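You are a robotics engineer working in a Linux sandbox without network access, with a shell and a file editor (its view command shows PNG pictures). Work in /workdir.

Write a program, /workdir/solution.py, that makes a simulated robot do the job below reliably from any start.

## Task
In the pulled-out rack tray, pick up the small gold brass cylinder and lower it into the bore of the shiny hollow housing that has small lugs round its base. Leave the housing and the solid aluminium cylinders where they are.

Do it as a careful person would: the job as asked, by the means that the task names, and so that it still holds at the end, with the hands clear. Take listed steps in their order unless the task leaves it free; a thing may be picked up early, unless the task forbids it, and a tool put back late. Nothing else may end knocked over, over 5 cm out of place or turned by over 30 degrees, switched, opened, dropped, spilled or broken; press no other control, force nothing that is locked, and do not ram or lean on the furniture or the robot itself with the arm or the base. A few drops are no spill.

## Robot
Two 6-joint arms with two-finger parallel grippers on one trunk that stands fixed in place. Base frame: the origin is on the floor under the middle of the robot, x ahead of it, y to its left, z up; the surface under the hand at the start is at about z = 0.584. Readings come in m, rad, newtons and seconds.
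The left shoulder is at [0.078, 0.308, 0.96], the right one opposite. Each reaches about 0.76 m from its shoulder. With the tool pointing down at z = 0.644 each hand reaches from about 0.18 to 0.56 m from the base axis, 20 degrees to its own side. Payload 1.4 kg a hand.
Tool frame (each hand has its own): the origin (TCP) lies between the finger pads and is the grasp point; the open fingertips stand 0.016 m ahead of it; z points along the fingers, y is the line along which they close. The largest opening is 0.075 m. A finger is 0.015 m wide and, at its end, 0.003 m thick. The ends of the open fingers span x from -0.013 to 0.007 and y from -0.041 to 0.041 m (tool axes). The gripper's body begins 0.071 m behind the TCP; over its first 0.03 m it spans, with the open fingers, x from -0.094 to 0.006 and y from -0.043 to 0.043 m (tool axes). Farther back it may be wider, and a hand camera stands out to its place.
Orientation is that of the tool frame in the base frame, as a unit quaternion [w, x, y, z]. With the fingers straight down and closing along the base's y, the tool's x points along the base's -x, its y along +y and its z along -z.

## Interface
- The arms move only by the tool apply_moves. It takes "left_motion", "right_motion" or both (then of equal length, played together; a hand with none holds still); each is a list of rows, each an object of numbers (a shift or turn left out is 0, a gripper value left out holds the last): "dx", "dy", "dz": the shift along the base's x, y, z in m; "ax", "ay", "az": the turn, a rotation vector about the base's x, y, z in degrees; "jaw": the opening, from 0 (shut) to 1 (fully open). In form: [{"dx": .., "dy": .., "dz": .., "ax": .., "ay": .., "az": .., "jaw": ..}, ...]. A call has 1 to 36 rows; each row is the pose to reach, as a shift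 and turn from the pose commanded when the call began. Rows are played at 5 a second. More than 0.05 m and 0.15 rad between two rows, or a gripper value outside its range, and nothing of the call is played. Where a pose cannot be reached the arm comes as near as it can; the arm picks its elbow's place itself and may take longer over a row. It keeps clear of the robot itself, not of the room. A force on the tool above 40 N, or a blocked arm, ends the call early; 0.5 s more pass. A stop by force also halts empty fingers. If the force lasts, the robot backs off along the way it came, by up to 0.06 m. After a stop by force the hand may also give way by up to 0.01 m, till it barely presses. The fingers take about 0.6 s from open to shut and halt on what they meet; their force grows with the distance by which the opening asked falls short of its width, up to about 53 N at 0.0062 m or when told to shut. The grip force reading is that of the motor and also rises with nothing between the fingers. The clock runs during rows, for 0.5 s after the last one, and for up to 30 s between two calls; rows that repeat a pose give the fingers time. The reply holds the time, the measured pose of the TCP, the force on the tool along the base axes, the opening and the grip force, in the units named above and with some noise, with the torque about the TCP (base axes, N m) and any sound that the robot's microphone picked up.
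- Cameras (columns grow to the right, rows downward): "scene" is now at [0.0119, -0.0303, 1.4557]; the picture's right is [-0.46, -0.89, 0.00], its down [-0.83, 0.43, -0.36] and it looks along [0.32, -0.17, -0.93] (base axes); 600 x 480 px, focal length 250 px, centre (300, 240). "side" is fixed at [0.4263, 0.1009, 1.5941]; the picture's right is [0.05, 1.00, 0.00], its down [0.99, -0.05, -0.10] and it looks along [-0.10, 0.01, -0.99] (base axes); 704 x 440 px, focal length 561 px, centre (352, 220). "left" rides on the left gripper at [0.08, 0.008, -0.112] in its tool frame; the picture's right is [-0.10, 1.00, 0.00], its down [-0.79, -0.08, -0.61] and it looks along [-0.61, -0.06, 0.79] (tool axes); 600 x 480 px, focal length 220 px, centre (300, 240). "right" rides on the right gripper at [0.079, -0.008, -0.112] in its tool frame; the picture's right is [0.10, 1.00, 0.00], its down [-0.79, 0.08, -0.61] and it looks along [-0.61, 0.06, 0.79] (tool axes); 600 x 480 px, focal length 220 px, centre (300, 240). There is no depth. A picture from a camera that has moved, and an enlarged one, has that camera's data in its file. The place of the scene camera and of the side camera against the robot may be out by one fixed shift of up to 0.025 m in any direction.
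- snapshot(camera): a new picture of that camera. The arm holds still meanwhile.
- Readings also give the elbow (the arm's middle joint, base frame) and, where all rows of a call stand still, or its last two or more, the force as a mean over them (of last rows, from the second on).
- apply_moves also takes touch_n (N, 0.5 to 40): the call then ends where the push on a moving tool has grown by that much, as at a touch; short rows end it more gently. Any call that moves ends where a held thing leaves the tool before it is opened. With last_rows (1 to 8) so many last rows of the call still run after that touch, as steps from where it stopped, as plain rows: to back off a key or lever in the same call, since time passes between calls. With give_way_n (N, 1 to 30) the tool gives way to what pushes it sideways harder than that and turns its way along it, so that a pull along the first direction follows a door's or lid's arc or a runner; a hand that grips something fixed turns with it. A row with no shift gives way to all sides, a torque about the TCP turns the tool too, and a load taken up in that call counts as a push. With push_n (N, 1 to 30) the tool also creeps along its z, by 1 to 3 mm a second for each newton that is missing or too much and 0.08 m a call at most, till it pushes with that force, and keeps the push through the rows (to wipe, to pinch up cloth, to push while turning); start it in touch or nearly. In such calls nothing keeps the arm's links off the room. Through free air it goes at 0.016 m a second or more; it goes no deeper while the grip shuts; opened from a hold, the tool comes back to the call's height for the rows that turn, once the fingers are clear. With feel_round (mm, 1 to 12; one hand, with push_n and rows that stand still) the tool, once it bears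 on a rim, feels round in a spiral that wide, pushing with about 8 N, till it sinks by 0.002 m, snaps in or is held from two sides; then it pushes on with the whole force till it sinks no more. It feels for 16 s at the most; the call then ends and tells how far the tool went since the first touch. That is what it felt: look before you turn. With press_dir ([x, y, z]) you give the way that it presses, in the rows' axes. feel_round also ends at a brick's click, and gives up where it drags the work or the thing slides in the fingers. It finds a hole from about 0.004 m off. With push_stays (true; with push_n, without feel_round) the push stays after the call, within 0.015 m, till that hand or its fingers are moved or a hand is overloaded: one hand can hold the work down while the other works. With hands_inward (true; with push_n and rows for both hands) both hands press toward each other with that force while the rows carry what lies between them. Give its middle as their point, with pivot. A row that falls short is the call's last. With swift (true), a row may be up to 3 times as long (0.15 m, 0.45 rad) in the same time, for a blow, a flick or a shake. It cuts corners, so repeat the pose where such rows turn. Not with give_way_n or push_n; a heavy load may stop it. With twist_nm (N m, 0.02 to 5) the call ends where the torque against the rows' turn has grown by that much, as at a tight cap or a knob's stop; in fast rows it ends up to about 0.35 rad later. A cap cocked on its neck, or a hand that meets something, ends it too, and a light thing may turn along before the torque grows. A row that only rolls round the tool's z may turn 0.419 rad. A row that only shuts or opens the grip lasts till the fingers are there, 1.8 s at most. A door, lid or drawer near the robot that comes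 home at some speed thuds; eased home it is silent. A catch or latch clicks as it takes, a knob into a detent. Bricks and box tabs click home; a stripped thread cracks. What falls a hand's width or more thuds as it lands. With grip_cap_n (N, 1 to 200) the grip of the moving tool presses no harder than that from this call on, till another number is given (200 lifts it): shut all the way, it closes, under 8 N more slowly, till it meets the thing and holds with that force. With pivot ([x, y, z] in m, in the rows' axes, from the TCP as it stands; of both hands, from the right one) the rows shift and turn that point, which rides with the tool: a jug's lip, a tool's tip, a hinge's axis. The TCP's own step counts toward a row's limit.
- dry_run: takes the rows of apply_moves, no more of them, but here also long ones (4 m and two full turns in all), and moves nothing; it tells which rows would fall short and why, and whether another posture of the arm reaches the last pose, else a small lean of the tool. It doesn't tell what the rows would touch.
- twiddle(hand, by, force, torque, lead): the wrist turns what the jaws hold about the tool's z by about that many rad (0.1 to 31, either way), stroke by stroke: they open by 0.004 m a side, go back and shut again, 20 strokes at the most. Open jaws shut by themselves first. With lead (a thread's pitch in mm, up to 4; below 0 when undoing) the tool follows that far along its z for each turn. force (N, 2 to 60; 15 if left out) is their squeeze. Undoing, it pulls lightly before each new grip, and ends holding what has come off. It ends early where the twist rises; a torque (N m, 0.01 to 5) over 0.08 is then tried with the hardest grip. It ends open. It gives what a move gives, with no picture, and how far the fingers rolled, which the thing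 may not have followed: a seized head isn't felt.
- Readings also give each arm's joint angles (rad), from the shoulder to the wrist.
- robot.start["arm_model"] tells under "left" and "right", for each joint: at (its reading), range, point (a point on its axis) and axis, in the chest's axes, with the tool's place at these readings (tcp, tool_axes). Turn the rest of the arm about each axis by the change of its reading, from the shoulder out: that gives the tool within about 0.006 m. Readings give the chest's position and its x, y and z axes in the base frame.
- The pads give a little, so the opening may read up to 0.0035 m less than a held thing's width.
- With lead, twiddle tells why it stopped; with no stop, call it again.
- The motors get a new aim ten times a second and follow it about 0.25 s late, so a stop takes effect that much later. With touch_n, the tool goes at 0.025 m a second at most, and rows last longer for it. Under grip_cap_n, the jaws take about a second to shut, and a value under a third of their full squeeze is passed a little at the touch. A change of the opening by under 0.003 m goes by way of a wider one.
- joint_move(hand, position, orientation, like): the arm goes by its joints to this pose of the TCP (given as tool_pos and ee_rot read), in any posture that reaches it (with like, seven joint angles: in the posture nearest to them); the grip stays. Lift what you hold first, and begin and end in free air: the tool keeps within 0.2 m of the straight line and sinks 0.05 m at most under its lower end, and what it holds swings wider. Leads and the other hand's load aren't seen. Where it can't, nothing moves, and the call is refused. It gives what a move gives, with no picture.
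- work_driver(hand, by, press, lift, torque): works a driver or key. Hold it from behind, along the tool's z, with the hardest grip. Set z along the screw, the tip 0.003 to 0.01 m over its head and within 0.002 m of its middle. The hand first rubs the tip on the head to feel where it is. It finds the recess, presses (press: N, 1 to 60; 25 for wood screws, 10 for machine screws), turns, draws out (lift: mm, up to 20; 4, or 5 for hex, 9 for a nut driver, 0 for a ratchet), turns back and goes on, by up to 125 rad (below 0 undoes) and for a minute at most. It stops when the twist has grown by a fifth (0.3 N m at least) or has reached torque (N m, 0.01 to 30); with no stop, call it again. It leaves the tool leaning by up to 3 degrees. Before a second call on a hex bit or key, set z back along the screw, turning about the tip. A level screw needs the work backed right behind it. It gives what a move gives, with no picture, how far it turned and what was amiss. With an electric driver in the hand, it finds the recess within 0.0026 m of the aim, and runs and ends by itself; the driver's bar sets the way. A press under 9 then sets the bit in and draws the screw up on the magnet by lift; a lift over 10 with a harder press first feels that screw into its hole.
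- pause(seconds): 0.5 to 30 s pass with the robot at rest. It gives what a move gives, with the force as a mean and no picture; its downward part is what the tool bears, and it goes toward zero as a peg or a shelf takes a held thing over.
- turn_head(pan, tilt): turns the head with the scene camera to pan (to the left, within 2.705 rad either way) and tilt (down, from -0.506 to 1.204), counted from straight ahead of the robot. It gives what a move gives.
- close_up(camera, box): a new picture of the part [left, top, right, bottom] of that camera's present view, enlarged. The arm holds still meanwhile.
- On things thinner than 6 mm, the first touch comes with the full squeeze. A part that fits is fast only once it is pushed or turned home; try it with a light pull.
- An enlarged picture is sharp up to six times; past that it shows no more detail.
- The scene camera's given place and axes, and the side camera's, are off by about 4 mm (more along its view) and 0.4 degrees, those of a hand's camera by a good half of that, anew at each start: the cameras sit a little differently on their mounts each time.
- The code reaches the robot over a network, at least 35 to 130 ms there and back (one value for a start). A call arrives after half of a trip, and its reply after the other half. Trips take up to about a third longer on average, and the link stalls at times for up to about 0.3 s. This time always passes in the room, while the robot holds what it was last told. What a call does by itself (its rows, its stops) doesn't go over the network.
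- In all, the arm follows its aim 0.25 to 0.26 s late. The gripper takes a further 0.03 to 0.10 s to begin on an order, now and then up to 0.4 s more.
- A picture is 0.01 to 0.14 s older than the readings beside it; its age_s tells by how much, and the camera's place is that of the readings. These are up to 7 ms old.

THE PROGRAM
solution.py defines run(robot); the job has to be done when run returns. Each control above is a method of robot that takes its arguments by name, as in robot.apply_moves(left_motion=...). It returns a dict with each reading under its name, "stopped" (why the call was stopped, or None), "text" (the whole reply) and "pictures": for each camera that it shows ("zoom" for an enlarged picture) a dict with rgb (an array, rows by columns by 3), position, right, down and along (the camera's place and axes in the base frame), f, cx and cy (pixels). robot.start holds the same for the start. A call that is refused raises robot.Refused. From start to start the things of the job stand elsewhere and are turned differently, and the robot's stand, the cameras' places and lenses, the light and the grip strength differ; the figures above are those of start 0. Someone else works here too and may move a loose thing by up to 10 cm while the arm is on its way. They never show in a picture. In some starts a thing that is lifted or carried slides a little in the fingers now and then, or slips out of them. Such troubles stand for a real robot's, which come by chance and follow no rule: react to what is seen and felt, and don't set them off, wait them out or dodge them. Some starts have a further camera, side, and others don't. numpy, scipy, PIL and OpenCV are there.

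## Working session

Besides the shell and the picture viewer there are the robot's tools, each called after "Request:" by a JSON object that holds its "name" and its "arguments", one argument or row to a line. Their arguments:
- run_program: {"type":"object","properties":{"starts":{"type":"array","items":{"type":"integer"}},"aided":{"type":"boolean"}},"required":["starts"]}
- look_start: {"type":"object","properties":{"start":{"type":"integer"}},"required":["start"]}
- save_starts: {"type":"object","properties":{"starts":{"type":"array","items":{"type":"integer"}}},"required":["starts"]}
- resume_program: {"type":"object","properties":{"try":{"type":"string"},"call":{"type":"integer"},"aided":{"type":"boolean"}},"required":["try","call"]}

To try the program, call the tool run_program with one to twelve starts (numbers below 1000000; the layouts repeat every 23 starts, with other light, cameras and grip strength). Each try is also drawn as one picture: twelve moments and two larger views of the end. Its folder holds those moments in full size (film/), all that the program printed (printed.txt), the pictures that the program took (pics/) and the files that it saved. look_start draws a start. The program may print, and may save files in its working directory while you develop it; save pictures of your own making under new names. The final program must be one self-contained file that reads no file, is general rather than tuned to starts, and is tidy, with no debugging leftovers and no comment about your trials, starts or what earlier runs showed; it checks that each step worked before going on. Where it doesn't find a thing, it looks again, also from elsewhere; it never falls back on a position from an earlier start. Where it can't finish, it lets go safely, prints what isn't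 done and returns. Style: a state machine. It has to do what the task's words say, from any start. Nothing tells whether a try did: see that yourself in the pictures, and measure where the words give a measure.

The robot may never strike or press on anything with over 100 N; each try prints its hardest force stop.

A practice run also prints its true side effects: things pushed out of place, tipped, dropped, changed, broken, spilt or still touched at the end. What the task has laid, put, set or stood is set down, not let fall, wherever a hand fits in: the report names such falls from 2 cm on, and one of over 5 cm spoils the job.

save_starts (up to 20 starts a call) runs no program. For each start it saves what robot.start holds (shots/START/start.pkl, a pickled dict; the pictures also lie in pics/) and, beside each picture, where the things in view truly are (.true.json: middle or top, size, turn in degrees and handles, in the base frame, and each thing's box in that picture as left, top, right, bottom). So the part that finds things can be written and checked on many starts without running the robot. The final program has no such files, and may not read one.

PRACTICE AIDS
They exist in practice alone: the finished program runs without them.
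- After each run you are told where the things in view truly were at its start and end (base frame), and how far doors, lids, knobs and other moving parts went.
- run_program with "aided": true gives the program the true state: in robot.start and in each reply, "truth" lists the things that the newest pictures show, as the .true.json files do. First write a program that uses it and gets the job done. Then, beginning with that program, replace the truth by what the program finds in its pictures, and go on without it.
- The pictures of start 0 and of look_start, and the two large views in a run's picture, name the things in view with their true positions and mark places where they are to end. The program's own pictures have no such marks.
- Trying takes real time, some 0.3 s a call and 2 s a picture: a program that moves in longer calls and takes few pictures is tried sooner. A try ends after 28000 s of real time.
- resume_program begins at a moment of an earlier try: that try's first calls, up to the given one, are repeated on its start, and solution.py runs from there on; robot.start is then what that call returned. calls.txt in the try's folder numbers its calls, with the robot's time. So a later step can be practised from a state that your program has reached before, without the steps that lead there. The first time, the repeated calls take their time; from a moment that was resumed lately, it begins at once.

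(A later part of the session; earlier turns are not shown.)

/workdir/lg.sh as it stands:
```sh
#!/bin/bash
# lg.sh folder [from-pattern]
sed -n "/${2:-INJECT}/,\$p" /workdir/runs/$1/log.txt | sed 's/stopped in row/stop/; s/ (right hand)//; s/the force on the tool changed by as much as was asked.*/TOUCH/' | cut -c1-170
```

Request:
{"name": "run_program", "arguments": {
  "starts": [49,50,51,52,53,54,55,56],
  "aided": true
}}

```text
start 49: the program ran to its end; ended at 86 s after 102 calls; force stops 0; side effects: none; picture: runs/023_start49/film.png
truly, at the start (base frame, m): 40 x 55 mm brass billet middle [0.479, -0.009, 0.611], turned 152.0 degrees; machined housing middle [0.287, -0.122, 0.612], turned 42.0 degrees; 120 x 57 mm aluminium disc middle [0.597, -0.054, 0.612], turned -175.0 degrees; plywood offcut middle [0.459, -0.618, 0.977], turned 180.0 degrees; 89 x 160 mm aluminium billet middle [0.554, -0.59, 0.841], turned -160.0 degrees
truly, at the end (base frame, m): 40 x 55 mm brass billet middle [0.286, -0.123, 0.624], turned 162.0 degrees; machined housing middle [0.287, -0.122, 0.612], turned 42.0 degrees; 120 x 57 mm aluminium disc middle [0.597, -0.054, 0.612], turned -175.0 degrees; plywood offcut middle [0.459, -0.618, 0.977], turned 180.0 degrees
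truly, parts that move: upper middle rack drawer slides from 0 (shut) to 527 (open) mm: 527 at the start, 527 to 527 on the way, 527 at the end
make_room survey plan approach plan approach grip lift DROP survey plan approach grip lift carry align insert release verify withdraw

Done: the brass cylinder stands in the housing's bore.

start 50: the program ran to its end; ended at 89 s after 111 calls; force stops 0; side effects: none; picture: runs/023_start50/film.png
truly, at the start (base frame, m): 40 x 55 mm brass billet middle [0.586, -0.281, 0.611], turned 78.0 degrees; machined housing middle [0.339, -0.178, 0.612], turned 150.0 degrees; plywood offcut middle [0.409, -0.618, 0.977], turned -180.0 degrees; 89 x 160 mm aluminium billet middle [0.504, -0.59, 0.841], turned -160.0 degrees
truly, at the end (base frame, m): 40 x 55 mm brass billet middle [0.34, -0.176, 0.624], turned 108.0 degrees; machined housing middle [0.339, -0.178, 0.612], turned 150.0 degrees; plywood offcut middle [0.409, -0.618, 0.977], turned -180.0 degrees; 120 x 57 mm aluminium disc middle [0.7, -0.128, 0.612], turned -175.0 degrees; 89 x 160 mm aluminium billet middle [0.504, -0.59, 0.841], turned -160.0 degrees
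truly, parts that move: upper middle rack drawer slides from 0 (shut) to 527 (open) mm: 527 at the start, 527 to 527 on the way, 527 at the end; upper middle drawer runner slides from 0 (shut) to 266 (open) mm: 263.5 at the start, 263.5 to 263.5 on the way, 263.5 at the end; top rack drawer slides from 0 (shut) to 527 (open) mm: 0 at the start, 0 to 0 on the way, 0 at the end
make_room survey plan approach plan approach grip lift DROP survey plan approach grip lift carry align insert release verify withdraw

Done: the brass cylinder stands in the housing's bore.

start 51: the program ran to its end; ended at 96 s after 115 calls; force stops 0; side effects: none; picture: runs/023_start51/film.png
truly, at the start (base frame, m): 40 x 55 mm brass billet middle [0.445, -0.122, 0.611], turned -131.0 degrees; machined housing middle [0.293, -0.189, 0.612], turned -167.0 degrees; plywood offcut middle [0.409, -0.618, 0.977], turned 180.0 degrees; 89 x 160 mm aluminium billet middle [0.504, -0.59, 0.841], turned -160.0 degrees
truly, at the end (base frame, m): 40 x 55 mm brass billet middle [0.292, -0.19, 0.624], turned -103.0 degrees; machined housing middle [0.293, -0.189, 0.612], turned -167.0 degrees; 120 x 57 mm aluminium disc middle [0.7, -0.102, 0.612], turned -175.0 degrees; plywood offcut middle [0.409, -0.618, 0.977], turned 180.0 degrees; 89 x 160 mm aluminium billet middle [0.504, -0.59, 0.841], turned -160.0 degrees
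truly, parts that move: upper middle rack drawer slides from 0 (shut) to 527 (open) mm: 527 at the start, 527 to 527 on the way, 527 at the end; upper middle drawer runner slides from 0 (shut) to 266 (open) mm: 263.5 at the start, 263.5 to 263.5 on the way, 263.5 at the end
make_room survey plan approach plan approach grip lift DROP survey plan approach grip lift carry align insert release verify withdraw

Done: the brass cylinder stands in the housing's bore.

start 52: the program ran to its end; ended at 129 s after 188 calls; force stops 0; side effects: none; picture: runs/023_start52/film.png
truly, at the start (base frame, m): 40 x 55 mm brass billet middle [0.553, -0.051, 0.611], turned 87.0 degrees; machined housing middle [0.435, -0.083, 0.612], turned -44.0 degrees; plywood offcut middle [0.409, -0.618, 0.977], turned 180.0 degrees; 89 x 160 mm aluminium billet middle [0.504, -0.59, 0.841], turned -160.0 degrees; 120 x 57 mm aluminium disc middle [0.7, -0.145, 0.612], turned -175.0 degrees
truly, at the end (base frame, m): 40 x 55 mm brass billet middle [0.429, -0.088, 0.624], turned 89.0 degrees; machined housing middle [0.435, -0.084, 0.612], turned -45.0 degrees; 120 x 57 mm aluminium disc middle [0.7, -0.145, 0.612], turned -175.0 degrees; plywood offcut middle [0.409, -0.618, 0.977], turned 180.0 degrees
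truly, parts that move: upper middle rack drawer slides from 0 (shut) to 527 (open) mm: 527 at the start, 527 to 527 on the way, 527 at the end; upper middle drawer runner slides from 0 (shut) to 266 (open) mm: 263.5 at the start, 263.5 to 263.5 on the way, 263.5 at the end
make_room survey plan approach grip lift DROP survey plan approach grip lift carry put_down survey plan approach plan approach grip lift carry align insert release verify withdraw

Done: the brass cylinder stands in the housing's bore.

start 53: the program ran to its end; ended at 173 s after 217 calls; force stops 0; side effects: none; picture: runs/023_start53/film.png
truly, at the start (base frame, m): 40 x 55 mm brass billet middle [0.575, -0.122, 0.611], turned 90.0 degrees; machined housing middle [0.421, -0.078, 0.612], turned -163.0 degrees; plywood offcut middle [0.459, -0.618, 0.977], turned 180.0 degrees; 89 x 160 mm aluminium billet middle [0.554, -0.59, 0.841], turned -160.0 degrees
truly, at the end (base frame, m): 40 x 55 mm brass billet middle [0.419, -0.079, 0.624], turned -131.0 degrees; machined housing middle [0.421, -0.078, 0.612], turned -163.0 degrees; plywood offcut middle [0.459, -0.618, 0.977], turned 180.0 degrees
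truly, parts that move: upper middle rack drawer slides from 0 (shut) to 527 (open) mm: 527 at the start, 527 to 527 on the way, 527 at the end; upper middle drawer runner slides from 0 (shut) to 266 (open) mm: 263.5 at the start, 263.5 to 263.5 on the way, 263.5 at the end
make_room survey plan approach grip lift DROP survey plan approach grip lift put_down survey plan approach grip lift put_down survey plan approach grip lift carry align insert release verify withdraw

Done: the brass cylinder stands in the housing's bore.

start 54: the program ran to its end; ended at 77 s after 82 calls; force stops 0; side effects: none; picture: runs/023_start54/film.png
truly, at the start (base frame, m): 40 x 55 mm brass billet middle [0.509, -0.248, 0.611], turned -151.0 degrees; machined housing middle [0.317, -0.096, 0.612], turned 18.0 degrees; plywood offcut middle [0.409, -0.618, 0.977], turned -180.0 degrees; 89 x 160 mm aluminium billet middle [0.504, -0.59, 0.841], turned -160.0 degrees
truly, at the end (base frame, m): 40 x 55 mm brass billet middle [0.318, -0.096, 0.624], turned -115.0 degrees; machined housing middle [0.317, -0.096, 0.612], turned 18.0 degrees; 120 x 57 mm aluminium disc middle [0.7, -0.187, 0.612], turned -175.0 degrees; plywood offcut middle [0.409, -0.618, 0.977], turned -180.0 degrees
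truly, parts that move: upper middle rack drawer slides from 0 (shut) to 527 (open) mm: 527 at the start, 527 to 527 on the way, 527 at the end; upper middle drawer runner slides from 0 (shut) to 266 (open) mm: 263.5 at the start, 263.5 to 263.5 on the way, 263.5 at the end
make_room survey plan approach grip lift DROP survey plan approach grip lift carry align insert release verify withdraw

Done: the brass cylinder stands in the housing's bore.

start 55: the program ran to its end; ended at 113 s after 141 calls; force stops 0; side effects: none; picture: runs/023_start55/film.png
truly, at the start (base frame, m): 40 x 55 mm brass billet middle [0.537, -0.092, 0.611], turned -63.0 degrees; machined housing middle [0.417, -0.107, 0.612], turned 9.0 degrees; 89 x 160 mm aluminium billet middle [0.504, -0.59, 0.841], turned -160.0 degrees; plywood offcut middle [0.409, -0.618, 0.977], turned 180.0 degrees
truly, at the end (base frame, m): 40 x 55 mm brass billet middle [0.416, -0.112, 0.624], turned -58.0 degrees; machined housing middle [0.417, -0.112, 0.612], turned 9.0 degrees; plywood offcut middle [0.409, -0.618, 0.977], turned 180.0 degrees
truly, parts that move: upper middle rack drawer slides from 0 (shut) to 527 (open) mm: 527 at the start, 527 to 527 on the way, 527 at the end
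make_room survey plan approach grip lift DROP survey plan approach grip lift carry put_down survey plan approach grip lift carry align insert release verify withdraw

Done: the brass cylinder stands in the housing's bore.

start 56: the program ran to its end; ended at 111 s after 139 calls; force stops 0; side effects: none; picture: runs/023_start56/film.png
truly, at the start (base frame, m): 40 x 55 mm brass billet middle [0.478, -0.181, 0.611], turned -58.0 degrees; machined housing middle [0.292, -0.079, 0.612], turned 75.0 degrees; plywood offcut middle [0.459, -0.618, 0.977], turned 180.0 degrees; 89 x 160 mm aluminium billet middle [0.554, -0.59, 0.841], turned -160.0 degrees
truly, at the end (base frame, m): 40 x 55 mm brass billet middle [0.292, -0.078, 0.624], turned -39.0 degrees; machined housing middle [0.292, -0.079, 0.612], turned 75.0 degrees; 120 x 57 mm aluminium disc middle [0.67, -0.054, 0.612], turned -175.0 degrees; plywood offcut middle [0.459, -0.618, 0.977], turned 180.0 degrees
truly, parts that move: upper middle rack drawer slides from 0 (shut) to 527 (open) mm: 527 at the start, 527 to 527 on the way, 527 at the end
make_room survey plan approach plan approach grip lift DROP survey plan approach grip lift survey plan approach grip lift carry align insert release verify withdraw
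#72 stopped in row 6 (right hand): the held thing left the tool; the commanded pose is now the measured one
Done: the brass cylinder stands in the housing's bore.
```

```bash
cd /workdir && for r in 52 55 53; do echo == $r; ./lg.sh 023_start$r | grep -A1 -E "^(approach|put_down|carry)|foot-rim" | grep -v "^--" | cut -c1-130 | head -$([ $r = 53 ] && echo 16 || echo 11); done;  ./lg.sh 023_start53 "^put_down" | head -17 | cut -c1-130
```

```text
== 52
approach (call 89) Grasp(heading=10.248770907555862, lean=4, by_ends=False)
    truth [([0.439, -0.084, 0.623], 17, 65.0), ([0.435, -0.084, 0.612], 0, -45.0)]
    foot-rim [-3.0, 0.5, 19.3] angle 17.5 held [3.7, 1.7, 32.0] [-35.6, 0.2, -93.5]
carry (call 105) 
put_down (call 105) 
  #108 t58.7 d[-69.9, -150.8, -10.7] a[0.8, -16.6, 3.7]  -> [362.8, -224.9, 722.2] w0.0394 F[1.7, 1.1, -8.0] 
approach (call 126) Grasp(heading=13.719551762259586, lean=12, by_ends=False)
    truth [([0.381, -0.223, 0.611], 0, 69.0), ([0.436, -0.084, 0.612], 0, -45.0)]
approach (call 138) Grasp(heading=7.053251144452318, lean=12, by_ends=False)
    truth [([0.452, -0.257, 0.611], 0, 65.0), ([0.436, -0.084, 0.612], 0, -45.0)]
    foot-rim [21.3, -174.4, 23.3] angle 1.3 held [4.3, 2.0, 28.6] [-22.1, 0.2, -97.5]
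== 55
approach (call 59) Grasp(heading=6.913491338956707, lean=12, by_ends=False)
    truth [([0.421, -0.111, 0.623], 16, -81.0), ([0.417, -0.112, 0.612], 0, 8.0)]
    foot-rim [-0.9, 0.1, 17.2] angle 16.3 held [5.8, 0.3, 34.2] [-47.4, -0.5, -88.1]
carry (call 75) 
put_down (call 75) 
  #78 t54.7 d[-54.9, -150.9, -9.1] a[2.9, -15.6, 1.9]  -> [360.7, -251.6, 717.5] w0.0397 F[2.3, 2.1, -8.1] 
approach (call 98) Grasp(heading=8.127154083658162, lean=12, by_ends=False)
    truth [([0.38, -0.249, 0.611], 0, -78.0), ([0.417, -0.112, 0.612], 0, 8.0)]
    foot-rim [-31.1, -132.2, 23.6] angle 2.2 held [1.8, 0.6, 29.9] [-23.6, -0.6, -97.2]
carry (call 113) 
  #116 t91.2 d[31.6, 134.8, 7.8] a[1.9, 0.1, 19.7]  -> [409.3, -117.4, 733.9] w0.0397 F[-3.4, -2.6, -3.2] 
== 53
approach (call 74) Grasp(heading=-34.2753688446671, lean=12, by_ends=False)
    truth [([0.545, -0.228, 0.604], 90, -126.0), ([0.421, -0.078, 0.612], 0, -163.0)]
    foot-rim [99.0, -131.6, 73.6] angle 88.1 held [3.3, 1.3, 6.7] [-98.5, 0.2, 17.2]
put_down (call 96) 
  #102 t63.2 d[-171.0, 1.5, -16.8] a[-1.8, 2.5, 48.5]  -> [382.5, -220.1, 720.1] w0.0396 F[4.3, -0.2, -9.4] 
approach (call 123) Grasp(heading=14.886872682005345, lean=-24, by_ends=False)
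    truth [([0.382, -0.225, 0.604], 90, -77.0), ([0.421, -0.078, 0.612], 0, -163.0)]
    foot-rim [-70.2, -156.9, 73.4] angle 88.6 held [10.9, 1.3, 9.9] [-90.3, -0.0, -42.9]
put_down (call 139) 
  #142 t105.8 d[81.5, -2.8, 3.5] a[17.2, -74.8, -3.0]  -> [443.1, -227.4, 731.8] w0.0396 F[0.5, 1.0, -2.3] 
approach (call 160) Grasp(heading=11.68621831445734, lean=12, by_ends=False)
    truth [([0.469, -0.224, 0.611], 180, -152.0), ([0.421, -0.078, 0.612], 0, -163.0)]
    foot-rim [46.5, -149.3, 21.9] angle 1.1 held [3.3, 1.8, 27.8] [-19.1, -0.3, -98.2]
carry (call 175) 
  #178 t141.8 d[-50.5, 154.4, 5.0] a[1.0, 0.1, 20.9]  -> [422.4, -70.7, 734.1] w0.0398 F[-4.2, -2.9, -3.8] 
    foot-rim [-0.4, -2.4, 22.4] angle 1.5 held [3.3, 1.5, 27.8] [-18.6, -0.2, -98.2]
put_down (call 96) 
  #102 t63.2 d[-171.0, 1.5, -16.8] a[-1.8, 2.5, 48.5]  -> [382.5, -220.1, 720.1] w0.0396 F[4.3, -0.2, -9.4] 
  #103 t65.6 d[-0.2, -0.6, -89.0] a[0.2, -0.2, 0.2]  -> [380.8, -219.4, 638.9] w0.0396 F[-1.7, -0.3, -3.8] 
  #104 t66.5 d[1.6, -1.4, -7.7] a[-0.2, 1.0, -0.1]  -> [386.4, -218.8, 631.0] w0.0396 F[-2.2, -0.3, -2.4] 
  #105 t68.7 d[0.0, 0.0, -34.9] a[0.0, 0.0, 0.0] T -> [384.0, -220.0, 610.6] w0.0396 F[1.8, 0.7, -0.3] stop 8: TOUCH
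  #106 t69.9 d[0.0, 0.0, -15.0] a[0.0, 0.0, 0.0] T -> [384.0, -220.0, 610.5] w0.0396 F[0.6, -0.5, -0.2] stop 3: TOUCH
  #107 t71.9 d[0.0, 0.0, 0.0] a[0.0, 0.0, 0.0]  -> [383.9, -219.6, 610.6] w0.0637 F[-0.2, -0.5, 0.6] 
survey (call 107) 
  #108 t74.3 d[0.0, 0.0, 110.8] a[0.0, 0.0, 0.0]  -> [383.5, -220.5, 716.0] w0.0637 F[1.9, -0.1, -2.9] 
  #109 t75.8 d[0.0, 0.0, 0.0] a[0.0, 0.0, 0.0]  -> [381.3, -220.5, 716.0] w0.0746 F[0.6, -0.5, -2.1] 
  #110 t76.8 d[0.0, 0.0, 5.5] a[0.0, 0.0, 0.0]  -> [380.1, -221.0, 719.9] w0.0746 F[-0.4, 0.1, -1.4] 
  #112 t79.4 d[17.9, 50.7, 196.1] a[-1.9, 8.9, -4.3]  -> [403.2, -170.3, 923.7] w0.0746 F[-3.3, -1.3, -0.9] 
  #113 t80.4 d[-5.2, -0.0, -7.7] a[-0.3, 1.4, 0.1]  -> [399.3, -169.6, 918.8] w0.0746 F[-1.6, -0.9, -0.4] 
    truth [([0.382, -0.225, 0.604], 90, -77.0), ([0.421, -0.078, 0.612], 0, -163.0)]
    find_housing right p[421.9, -70.9, 641.3] ax[-1.6, -0.7, 57.3] sup 0.77
    find_billet right p[391.0, -218.4, 597.7] ax[55.3, 14.7, 3.4] sup 0.92
plan (call 117) 
```

```bash
cd /workdir; ls; wc -l main.py dev.py inj.py; cat mk.sh; cat lg.sh
```

```text
data.py
dev.py
exp1.py
exp2.py
exp3.py
exp4.py
exp5.py
fits.pkl
inj.py
lg.sh
lib0.py
main.py
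main_v1.py
mk.sh
mont.py
pics
rect.py
runs
shots
solution.py
st1.py
start0
t1.py
t10.py
t2.py
t3.py
t4.py
t5.py
t6.py
t7.py
t8.py
t9.py
tools_show.py
v
vis.py
 1071 main.py
   50 dev.py
   37 inj.py
 1158 total
#!/bin/bash
# mk.sh [kind seed]
cd /workdir
if [ -z "$1" ]; then cat main.py dev.py > solution.py; else (cat main.py dev.py; echo "KIND, SEED = '$1', ${2:-0}"; cat inj.py) > solution.py; fi
python3 -c "import solution"
#!/bin/bash
# lg.sh folder [from-pattern]
sed -n "/${2:-INJECT}/,\$p" /workdir/runs/$1/log.txt | sed 's/stopped in row/stop/; s/ (right hand)//; s/the force on the tool changed by as much as was asked.*/TOUCH/' | cut -c1-170
```

```bash
cd /workdir; sed -n 1,520p main.py
```

```text
"""Picks up the brass billet and lowers it into the bore of the lugged housing.

The arm's readings are off by some degrees and it sags under the billet, so every
fine move is worked out from close pictures of the right hand's camera: a model of
the billet or of the housing is fitted to the edges, which gives its place and its
axis against the hand. The axis of a standing thing also tells which way is up.
A billet that has slipped out and fallen over is first stood up again on bare mat.
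"""
import math
from collections import Counter
from dataclasses import dataclass
from itertools import chain, product

import cv2
import numpy as np
from scipy.optimize import least_squares
from scipy.spatial.transform import Rotation

UP = np.array([0.0, 0.0, 1.0])

# The work (m).
MAT_Z = 0.584
BILLET_R, BILLET_H, BILLET_CHAMFER = 0.020, 0.055, 0.001
HOUSING_R, HOUSING_H, SEAT_DEPTH = 0.059, 0.056, 0.044
RIM_OUTER, RIM_INNER = 0.0340, 0.0296
# The housing's round edges as (radius, height over the rim), from the rim down.
BORE_PROFILE = [(RIM_INNER, 0), (0.0287, -0.0012), (0.0288, -0.0162), (0.0267, -0.0172),
                (0.0267, -SEAT_DEPTH), (0.0193, -SEAT_DEPTH), (0.0195, -HOUSING_H)]
OUTER_PROFILE = [(RIM_OUTER, 0), (0.0353, -0.0022), (0.0352, -0.0098), (0.0377, -0.0105),
                 (0.0375, -0.0150), (0.0503, -0.0420)]
RIM_Z = MAT_Z + HOUSING_H
SEARCH_MIDDLE, SEARCH_HALF = np.array([0.45, -0.2, RIM_Z]), 0.36
CLEAR_OF_RACK_Y = -0.38

# The robot (m, degrees); TIP, CAMERA, WRIST and HAND_CORNERS are in the tool frame.
SHOULDER = np.array([0.06, -0.30, 0.0])
TIP = np.array([-0.002, 0.0, 0.016])
CAMERA = np.array([0.079, -0.008, -0.112])
WRIST = np.array([0.0, 0.0, -0.24])
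HAND_CORNERS = [(x, y, z) for x, z in ((-0.094, -0.071), (0.097, -0.099), (0.111, -0.117))
                for y in (-0.04, -0.02, 0, 0.02, 0.04)]
FULL_OPENING = 0.075
LEAN_RANGE = (-33, 52)
CLEAR_OF_CHEST_X = 0.33
EASY_REACH = np.array([0.38, -0.22, MAT_Z])
LEFT_PARKING = np.array([0.30, 0.32, 0.97])
# Places to look from, as x, y, heading and lean.
LOOKOUTS = [(0.40, -0.17, 10, 0), (0.36, -0.20, 25, -20), (0.47, -0.12, 20, 12),
            (0.42, -0.32, 0, 5), (0.38, -0.05, 30, 0)]

# The way the job is done (m, N, degrees); heights are those of the fingertips.
GRIP_DEPTH = 0.014
SIDE_OPENING, RELEASE_OPENING = 0.064, 0.045
CARRY_Z = RIM_Z + 0.025 + BILLET_H - GRIP_DEPTH
SEATED_Z = RIM_Z - SEAT_DEPTH + BILLET_H - GRIP_DEPTH
HIGH_LOOK_Z, LOW_LOOK_Z = 0.90, 0.80
TOUCH_FORCE, BLOCKED_FORCE = 8, 16
UPRIGHT_TILT, SELF_RIGHTING_TILT, ASKEW_TILT = 45, 28, 15
REACH_MARGINS, AMPLE_ROOM = (0.015, 0.007, 0.0), 0.008
# Leans for the hand; with the awkward ones the billet hides much of the housing or is held askew.
GOOD_LEANS, AWKWARD_LEANS = (12, 20, 27, 34, 4, -6), (-14, -24, 41)


# ---------------------------------------------------------------- geometry

def unit(v):
    return v / np.linalg.norm(v, axis=-1, keepdims=True)


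def across(v, axis=UP):
    """The part of v that is square to the axis."""
    return v - (v @ axis) * axis


def angle_between(a, b):
    return math.degrees(math.acos(np.clip(a @ b, -1.0, 1.0)))


def turn_about(axis, degrees):
    return Rotation.from_rotvec(np.asarray(axis, float) * math.radians(degrees)).as_matrix()


def turn_onto(a, b):
    """The shortest rotation that takes direction a to direction b."""
    normal = np.cross(a, b)
    return turn_about(normal / max(np.linalg.norm(normal), 1e-12), angle_between(a, b))


def frame_of(axis):
    """A right-handed frame whose z is this axis."""
    x = unit(np.cross(axis, np.eye(3)[np.argmin(np.abs(axis))]))
    return np.column_stack([x, np.cross(axis, x), axis])


def circle(radius, z, count):
    a = np.linspace(0, 2 * math.pi, count, endpoint=False)
    return np.column_stack([radius * np.cos(a), radius * np.sin(a), np.full(count, z)])


def bearing(v):
    return math.degrees(math.atan2(v[1], v[0]))


def attitude(heading, lean):
    """The tool pointing down, its fingertips swung out by lean toward the heading (degrees)."""
    return turn_about(UP, heading) @ turn_about([0, 1, 0], -lean) @ np.diag([-1.0, 1.0, -1.0])


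def lean_of(rotation):
    return math.degrees(math.atan2(-rotation[2, 0], -rotation[2, 2]))


def at_z(point, z):
    return np.array([point[0], point[1], z])


def apart(a, b, axis=UP):
    """The distance between two points, square to the axis."""
    return np.linalg.norm(across(a - b, axis))


@dataclass
class Sighting:
    """The billet's middle or the middle of the housing's rim, with its axis."""
    point: np.ndarray
    axis: np.ndarray
    support: float = 0.0

    def along(self, distance):
        return self.point + distance * self.axis

    @property
    def tilt(self):
        return angle_between(self.axis, UP)

    @property
    def upright(self):
        return self.tilt < UPRIGHT_TILT


# ---------------------------------------------------------------- pictures

class View:
    """A picture with its camera."""

    def __init__(self, camera, picture):
        self.camera = camera
        self.eye = np.asarray(picture["position"], float)
        self.axes = np.array([picture[k] for k in ("right", "down", "along")], float)
        self.f = picture["f"]
        self.centre = np.array([picture["cx"], picture["cy"]]) - 0.5
        self.rgb = cv2.GaussianBlur(np.asarray(picture["rgb"], np.float32), (0, 0), 0.8)
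        self.size = np.array(self.rgb.shape[1::-1])
        red, green, blue = cv2.split(self.rgb)
        self.yellow = np.minimum(red, green) - blue
        self.gold = self.yellow / (green + 12)
        self.gold -= max(float(np.percentile(self.gold, 35)), 0.0)
        self.light = np.log(self.rgb.mean(axis=2) + 20)

    def depth(self, points):
        return (points - self.eye) @ self.axes[2]

    def scale(self, point):
        """Pixels to the metre at that point."""
        return self.f / max(self.depth(point), 0.02)

    def project(self, points):
        local = (points - self.eye) @ self.axes.T
        return self.centre + self.f * local[..., :2] / np.maximum(local[..., 2:], 1e-3)

    def at_height(self, pixel, z):
        ray = np.append((pixel - self.centre) / self.f, 1.0) @ self.axes
        return self.eye + ray * (z - self.eye[2]) / min(ray[2], -1e-3)

    def shows(self, pixels):
        return np.all((pixels >= 2) & (pixels <= self.size - 3), axis=-1)


def sample(image, pixels):
    pixels = pixels.astype(np.float32)
    return cv2.remap(image, pixels[..., 0], pixels[..., 1], cv2.INTER_LINEAR, borderMode=cv2.BORDER_REPLICATE)


def edge_profiles(image, pixels, normals, steps, band):
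    """The image at these steps along each normal, averaged over a band to either side."""
    sideways = normals[:, None, ::-1] * [band, -band]
    lines = pixels[:, None] + steps[None, :, None] * normals[:, None]
    return np.mean([sample(image, lines + k * sideways) for k in (-1, -0.5, 0, 0.5, 1)], axis=0)


def strongest_edge(image, pixels, normals, reach, band):
    """Along each normal, the offset and the size of the image's steepest fall."""
    steps = np.arange(-math.ceil(reach) - 2, math.ceil(reach) + 2.01, 0.5)
    profile = edge_profiles(image, pixels, normals, steps, band)
    fall, steps = profile[:, :-6] - profile[:, 6:], steps[3:-3]
    best = np.argmax((fall * np.exp(-0.5 * (steps / reach) ** 2))[:, 1:-1], axis=1) + 1
    before, peak, after = (fall[np.arange(len(pixels)), best + k] for k in (-1, 0, 1))
    shift = np.clip(0.5 * (before - after) / np.minimum(before - 2 * peak + after, -1e-6), -1, 1)
    return steps[best] + 0.5 * shift, peak


def fit_edges(view, guess, outline, stages, axis_sigma):
    """Shifts and tilts a round body till its outline lies on the picture's edges.

    Each stage names an image, the contrast of a clear edge in it and how far to search (m).
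    The result's support is the share of the outline that ends on an edge.
    """
    body = guess
    for image, contrast, reach in stages:
        scale, frame = view.scale(body.point), frame_of(body.axis)
        points, normals = outline(body)
        if len(points) < 30:
            return Sighting(body.point, body.axis)
        pixels = view.project(points)
        offset, strength = strongest_edge(image, pixels, normals, max(reach * scale, 1.5), 0.0008 * scale)
        weight = view.shows(pixels) * np.clip(strength / contrast - 0.3, 0, 1)
        targets = pixels + offset[:, None] * normals
        noise = max(0.25 * reach * scale, 0.6)

        def turn(x):
            return Rotation.from_rotvec(frame[:, :2] @ x[3:]).as_matrix()

        def misses(x):
            moved = body.point + x[:3] + (points - body.point) @ turn(x).T
            return np.sum((view.project(moved) - targets) * normals, axis=1)

        def residuals(x):
            miss = misses(x) / noise
            tilt = (turn(x) @ body.axis - guess.axis) / math.radians(axis_sigma)
            return np.concatenate([0.4 * weight * np.sign(miss) * np.sqrt(np.log1p(miss ** 2)), tilt, x[:3] / 0.03])

        x = least_squares(residuals, np.zeros(5), x_scale=[1e-3] * 3 + [0.02] * 2, max_nfev=15).x
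        on_edge = (weight > 0.2) & (np.abs(misses(x)) < max(0.0005 * scale, 1.0))
        body = Sighting(body.point + x[:3], turn(x) @ body.axis, float(on_edge.mean()))
    return body


# ---------------------------------------------------------------- the billet in a picture

BILLET_EDGES = np.vstack([circle(BILLET_R - inset, end * (BILLET_H / 2 - BILLET_CHAMFER + inset), 72)
                          for end in (-1, 1) for inset in (0, BILLET_CHAMFER)])


def billet_points(billet):
    return billet.point + BILLET_EDGES @ frame_of(billet.axis).T


def seated_in(housing):
    return Sighting(housing.along(BILLET_H / 2 - SEAT_DEPTH), housing.axis)


def in_bore(point, housing):
    """Whether the point is in the housing's bore or over it."""
    return housing is not None and apart(point, housing.point, housing.axis) < RIM_OUTER


def billet_outline(view, billet, housing=None, count=140):
    """Points on the billet's silhouette that the housing leaves in view, with their outward normals."""
    points = billet_points(billet)
    pixels = view.project(points)
    hull = cv2.convexHull(pixels.astype(np.float32), returnPoints=False).ravel()
    hull = np.append(hull, hull[0])
    sides = np.diff(pixels[hull], axis=0)
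    way = np.append(0, np.cumsum(np.linalg.norm(sides, axis=1)))
    stops = (np.arange(count) + 0.5) / count * way[-1]
    points = np.column_stack([np.interp(stops, way, points[hull, k]) for k in range(3)])
    normals = unit(sides[np.searchsorted(way, stops) - 1][:, ::-1] * [1, -1])
    normals *= np.sign(np.sum(normals * (view.project(points) - pixels.mean(axis=0)), axis=1))[:, None]
    seen = np.ones(count, bool) if housing is None else ~hidden_by(view, housing, points)
    return points[seen], normals[seen]


def gold_patches(view):
    """The pixels of each gold patch, largest first."""
    mask = cv2.morphologyEx((view.gold > 0.19).astype(np.uint8), cv2.MORPH_OPEN, np.ones((3, 3), np.uint8))
    mask = cv2.morphologyEx(mask, cv2.MORPH_CLOSE, np.ones((5, 5), np.uint8))
    _, labels, stats, _ = cv2.connectedComponentsWithStats(mask)
    areas = stats[1:, cv2.CC_STAT_AREA]
    patches = (labels == k + 1 for k in np.argsort(-areas)[:12] if areas[k] >= 25)
    return [np.argwhere(patch)[:, ::-1] for patch in patches if np.percentile(view.gold[patch], 90) > 0.28]


def fit_patch(view, patch, guess, axis_sigma):
    """A rough pose of the billet, from how far its patch extends in each direction."""
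    ways = circle(1, 0, 36)[:, :2].T
    extent = (patch @ ways).max(axis=0)
    frame, noise = frame_of(guess.axis), max(0.001 * view.scale(guess.point), 1.0)

    def pose(x):
        return guess.point + x[:3], Rotation.from_rotvec(frame[:, :2] @ x[3:]).as_matrix() @ frame

    def residuals(x):
        middle, turned = pose(x)
        miss = (view.project(middle + BILLET_EDGES[::3] @ turned.T) @ ways).max(axis=0) - extent
        return np.concatenate([miss / noise, x[3:] / math.radians(axis_sigma), x[:3] / 0.04])

    x = least_squares(residuals, np.zeros(5), x_scale=[1e-3] * 3 + [0.02] * 2, loss="soft_l1", max_nfev=30).x
    middle, turned = pose(x)
    return Sighting(middle, turned[:, 2])


def fit_billet(view, guess, axis_sigma, housing=None):
    stages = [(view.gold, 0.1, reach) for reach in (0.005, 0.003, 0.0015)]
    stages += [(view.yellow, 8, reach) for reach in (0.001, 0.0006, 0.0006)]
    return fit_edges(view, guess, lambda body: billet_outline(view, body, housing), stages, axis_sigma)


def loose_billet(view, near, housing=None):
    """The best fit of a standing, a lying or a seated billet to the gold at that place."""
    middle, reach = view.project(near), 0.045 * view.scale(near)
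    patches = [p for p in gold_patches(view) if np.linalg.norm(p.mean(axis=0) - middle) < reach]
    if not patches:
        return None
    patch = np.vstack([p for p in patches if len(p) > 0.1 * len(patches[0])])
    fits = [fit_billet(view, seated_in(housing), 6, housing)] if in_bore(near, housing) else []
    for axis in [UP, *circle(1, 0, 8)[:4]]:
        if not any(fit.support > 0.85 for fit in fits):
            rough = fit_patch(view, patch, Sighting(near, axis), 6 if axis is UP else 25)
            fits.append(fit_billet(view, rough, 8, housing))
    best = max(fits, key=lambda fit: fit.support)
    return Sighting(best.point, best.axis * math.copysign(1, best.axis[2]), best.support)


# ---------------------------------------------------------------- the housing in a picture

def ring_candidates(view, middle, axis, half, step):
    """Places on a plane where a bright ring of the rim's size lies, best first."""
    ticks = np.arange(-half - 0.04, half + 0.04, step)
    frame = turn_onto(UP, axis)
    points = middle + ticks[:, None, None] * frame[:, 0] + ticks[None, :, None] * frame[:, 1]
    pixels = view.project(points)
    blur = np.clip(0.4 * step * view.scale(middle), 0.1, 3.0)
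    flat = cv2.GaussianBlur(sample(cv2.GaussianBlur(view.light, (0, 0), blur), pixels), (0, 0), 0.8)
    slope = np.array(np.gradient(flat))
    slope *= (view.shows(pixels) & (view.depth(points) > 0.03)) / np.maximum(np.hypot(*slope), 0.03)

    ticks = np.arange(-round(0.04 / step), round(0.04 / step) + 1) * step
    out = np.array(np.meshgrid(ticks, ticks, indexing="ij"))
    radius = np.hypot(*out) + 1e-9

    def rising_outward(edge):
        band = np.exp(-0.5 * ((radius - edge) / (0.6 * step)) ** 2)
        kernels = out / radius * band / band.sum()
        return sum(cv2.filter2D(slope[k], -1, kernels[k], borderType=cv2.BORDER_CONSTANT) for k in (0, 1))

    score = np.max([np.sqrt(np.maximum(rising_outward(RIM_INNER * size), 0)
                            * np.maximum(-rising_outward(RIM_OUTER * size), 0))
                    for size in (0.94, 0.97, 1.0, 1.03, 1.06)], axis=0)
    peaks = np.argwhere((score == cv2.dilate(score, np.ones((25, 25)))) & (score > 0.3))
    return sorted((Sighting(points[i, j], axis, float(score[i, j])) for i, j in peaks), key=lambda s: -s.support)


def passes_at(view, points, housing, z):
    """How far from the housing's axis the sight line to each point crosses the level z."""
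    height, eye_height = (points - housing.point) @ housing.axis, (view.eye - housing.point) @ housing.axis
    crossing = points + (view.eye - points) * ((z - height) / (eye_height - height))[:, None]
    return np.linalg.norm(crossing - housing.along(z), axis=1)


def hidden_by(view, housing, points):
    """Which of the points the housing hides, be they in its bore or behind it."""
    height = (points - housing.point) @ housing.axis
    inside = np.linalg.norm(points - housing.point - np.outer(height, housing.axis), axis=1) < RIM_OUTER
    at_rim = passes_at(view, points, housing, 0)
    return (height < 0) & np.where(inside, at_rim > RIM_INNER - 0.002, at_rim < RIM_OUTER + 0.004)


def housing_outline(view, housing):
    """Points on the housing's visible round edges, with their normals in the picture."""
    frame = frame_of(housing.axis)
    all_points, all_normals = [], []
    for profile, side in ((BORE_PROFILE, -1), (OUTER_PROFILE, 1)):
        for k, (radius, z) in enumerate(profile):
            points = housing.point + circle(radius, z, 90) @ frame.T
            pixels = view.project(points)
            seen = view.shows(pixels)
            for upper_radius, upper_z in profile[:k]:
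                seen &= side * (passes_at(view, points, housing, upper_z) - upper_radius) > 0.0003
            normals = unit((np.roll(pixels, -1, axis=0) - np.roll(pixels, 1, axis=0))[:, ::-1] * [1, -1])
            all_points.append(points[seen])
            all_normals.append(normals[seen])
    return np.vstack(all_points), np.vstack(all_normals)


def fit_housing(view, guess, axis_sigma):
    """Searches round the guess for the pose that lays the most of the housing's edges on edges.

    The metal mirrors the room, so an edge may go either way in brightness or only in colour.
    """
    covered = np.zeros(view.light.shape, np.uint8)
    for patch in gold_patches(view)[:1]:
        cv2.fillConvexPoly(covered, cv2.convexHull(patch.astype(np.int32)), 1)
    colour = np.log(view.rgb + 20)
    draws = np.random.default_rng(0).standard_normal((8000, 5))
    housing, support = guess, 0.0
    for spread in (1.0, 0.3):
        points, normals = housing_outline(view, housing)
        free = sample(covered, view.project(points)[None])[0] == 0 if len(points) else []
        if np.sum(free) < 120:
            return Sighting(guess.point, guess.axis)
        points, normals = points[free], normals[free]
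        pixels, scale = view.project(points), view.scale(housing.point)

        reach = math.ceil(0.008 * scale)
        profile = edge_profiles(colour, pixels, normals, np.arange(-reach - 1, reach + 1.01, 0.5), 0.001 * scale)
        edges = np.linalg.norm(profile[:, 4:] - profile[:, :-4], axis=2)
        edges = edges / (edges + 0.08) - 0.25
        edges[:, [0, -1]] = 0

        # Five ways to move: across and along the sight line, and two tilts.
        shifts = (frame_of(unit(housing.point - view.eye)) * [0.0012, 0.0012, 0.025 * view.depth(housing.point)]).T
        tilts = frame_of(housing.axis).T[:2] * math.radians(axis_sigma)
        motions = [np.broadcast_to(shift, points.shape) for shift in shifts]
        motions += [np.cross(tilt, points - housing.point) for tilt in tilts]
        slides = np.array([np.sum((view.project(points + 0.1 * m) - pixels) * normals, axis=1) * 10 for m in motions])

        def edge_share(x):
            columns = np.clip(np.rint(2 * (x @ slides + reach)).astype(int), 0, edges.shape[1] - 1)
            return edges[np.arange(len(points)), columns].mean(axis=1)

        def merit(x):
            tilt = (housing.axis + np.cross(x[:, 3:] @ tilts, housing.axis) - guess.axis) / math.radians(axis_sigma)
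            return edge_share(x) - 0.003 * np.sum(tilt ** 2, axis=1)

        tried = spread * draws
        for step in (0.2, 0.1, 0.05, 0.025):
            best = tried[np.argsort(-merit(tried))[:20]]
            tried = np.vstack([best, np.repeat(best, 60, axis=0) + step * np.roll(draws, len(tried), axis=1)[:1200]])
        x = tried[np.argmax(merit(tried))]
        support = float(edge_share(x[None])[0]) + 0.25
        housing = Sighting(housing.point + x[:3] @ shifts, Rotation.from_rotvec(x[3:] @ tilts).apply(housing.axis))
    return Sighting(housing.point, housing.axis, support)


# ---------------------------------------------------------------- looking

class Floor:
    """Where the tray's mat was seen to lie bare; its red flecks tell it from all else."""

    CELL = 0.002

    def __init__(self):
        ticks = np.arange(-SEARCH_HALF, SEARCH_HALF, self.CELL)
        self.cells = at_z(SEARCH_MIDDLE, MAT_Z) + ticks[:, None, None] * [1, 0, 0] + ticks[None, :, None] * [0, 1, 0]
        self.bare = np.zeros(self.cells.shape[:2], bool)
        self.rooms = np.zeros(self.bare.shape, np.float32)

    def distance_to(self, mask):
        return cv2.distanceTransform((~mask).astype(np.uint8), cv2.DIST_L2, 5) * self.CELL

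    def add(self, view):
        red, green, blue = cv2.split(np.log(view.rgb + 20))
        hue = red - np.maximum(green, blue) - np.maximum(green - blue, 0)
        flecks = np.minimum(np.abs(hue - cv2.GaussianBlur(hue, (0, 0), 2.5)), 0.035)
        pixels = view.project(self.cells)
        flecked = sample(cv2.GaussianBlur(flecks, (0, 0), 2.5), pixels) > 0.012
        self.bare |= view.shows(pixels) & (flecked | (sample(view.gold, pixels) > 0.19))
        self.rooms = self.distance_to(self.distance_to(self.bare) > 0.012) - 0.016

    def room(self, points):
        """How far it is from under each point to the end of the bare mat."""
        return sample(self.rooms, (points - self.cells[0, 0])[None, :, 1::-1] / self.CELL)[0]


class Eyes:
    """Takes pictures and finds the two things in them."""

    def __init__(self, robot):
        self.robot = robot

    def look(self, camera="right"):
        return View(camera, self.robot.snapshot(camera=camera)["pictures"][camera])

    def close_up(self, view, points):
        """An enlarged picture round these points."""
        pixels = np.clip(view.project(points), 0, view.size)
        low, high = pixels.min(axis=0), pixels.max(axis=0)
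        half = view.size / 2 * np.clip(np.max(1.3 * (high - low) / view.size), 1 / 6, 0.95)
        middle = np.clip((low + high) / 2, half, view.size - half)
        box = [int(v) for v in np.concatenate([middle - half, middle + half])]
        return View(view.camera, self.robot.close_up(camera=view.camera, box=box)["pictures"]["zoom"])

    def find_billet(self, view, housing=None):
        """The billet anywhere on the tray, or None; the housing, if given, may hide some of it."""
        for patch in gold_patches(view):
            near = view.at_height(patch.mean(axis=0), MAT_Z + BILLET_H / 2)
            size = math.sqrt(len(patch)) / view.scale(near)
            if np.max(np.abs(near - SEARCH_MIDDLE)) > SEARCH_HALF or not 0.02 < size < 0.15:
                continue
            ball = near + 0.04 * np.vstack([np.eye(3), -np.eye(3)])
            billet = loose_billet(self.close_up(view, ball), near, housing)
            if billet and billet.support > 0.6 and -0.04 < billet.point[2] - MAT_Z < 0.13:
                return billet
        return None

    def find_housing(self, view, middle=SEARCH_MIDDLE, axis=UP, half=SEARCH_HALF, axis_sigma=6):
        """The housing within that distance of a place at the rim's height, or None."""
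        for ring in ring_candidates(view, middle, axis, half, 0.0015 if half > 0.2 else 0.0012)[:2]:
            near = self.close_up(view, ring.point + circle(RIM_OUTER + 0.004, 0, 12))
            sharper = ring_candidates(near, ring.point, axis, 0.008, 0.001)
            housing = fit_housing(near, sharper[0] if sharper else ring, axis_sigma)
            if housing.support > (0.55 if half > 0.2 else 0.45) and abs(housing.point[2] - middle[2]) < 0.05:
                return housing
        return None

    def follow_billet(self, view, expected, housing=None):
        """The billet close to where it is expected, in the fingers or in the bore, or None."""
        near = self.close_up(view, billet_points(expected))
        billet = fit_billet(near, expected, 3, housing)
        for drop in (0.008, 0.016):
            if billet.support < 0.6:
                lower = fit_billet(near, Sighting(expected.along(-drop), expected.axis), 6, housing)
                billet = max(billet, lower, key=lambda fit: fit.support)
        rough = loose_billet(view, expected.point, housing) if billet.support < 0.6 else None
        if rough:
            rough.axis *= math.copysign(1, rough.axis @ expected.axis)
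            shifted = fit_billet(self.close_up(view, billet_points(rough)), rough, 6, housing)
            billet = max(billet, shifted, key=lambda fit: fit.support)
        return billet if billet.support > 0.5 else None
```

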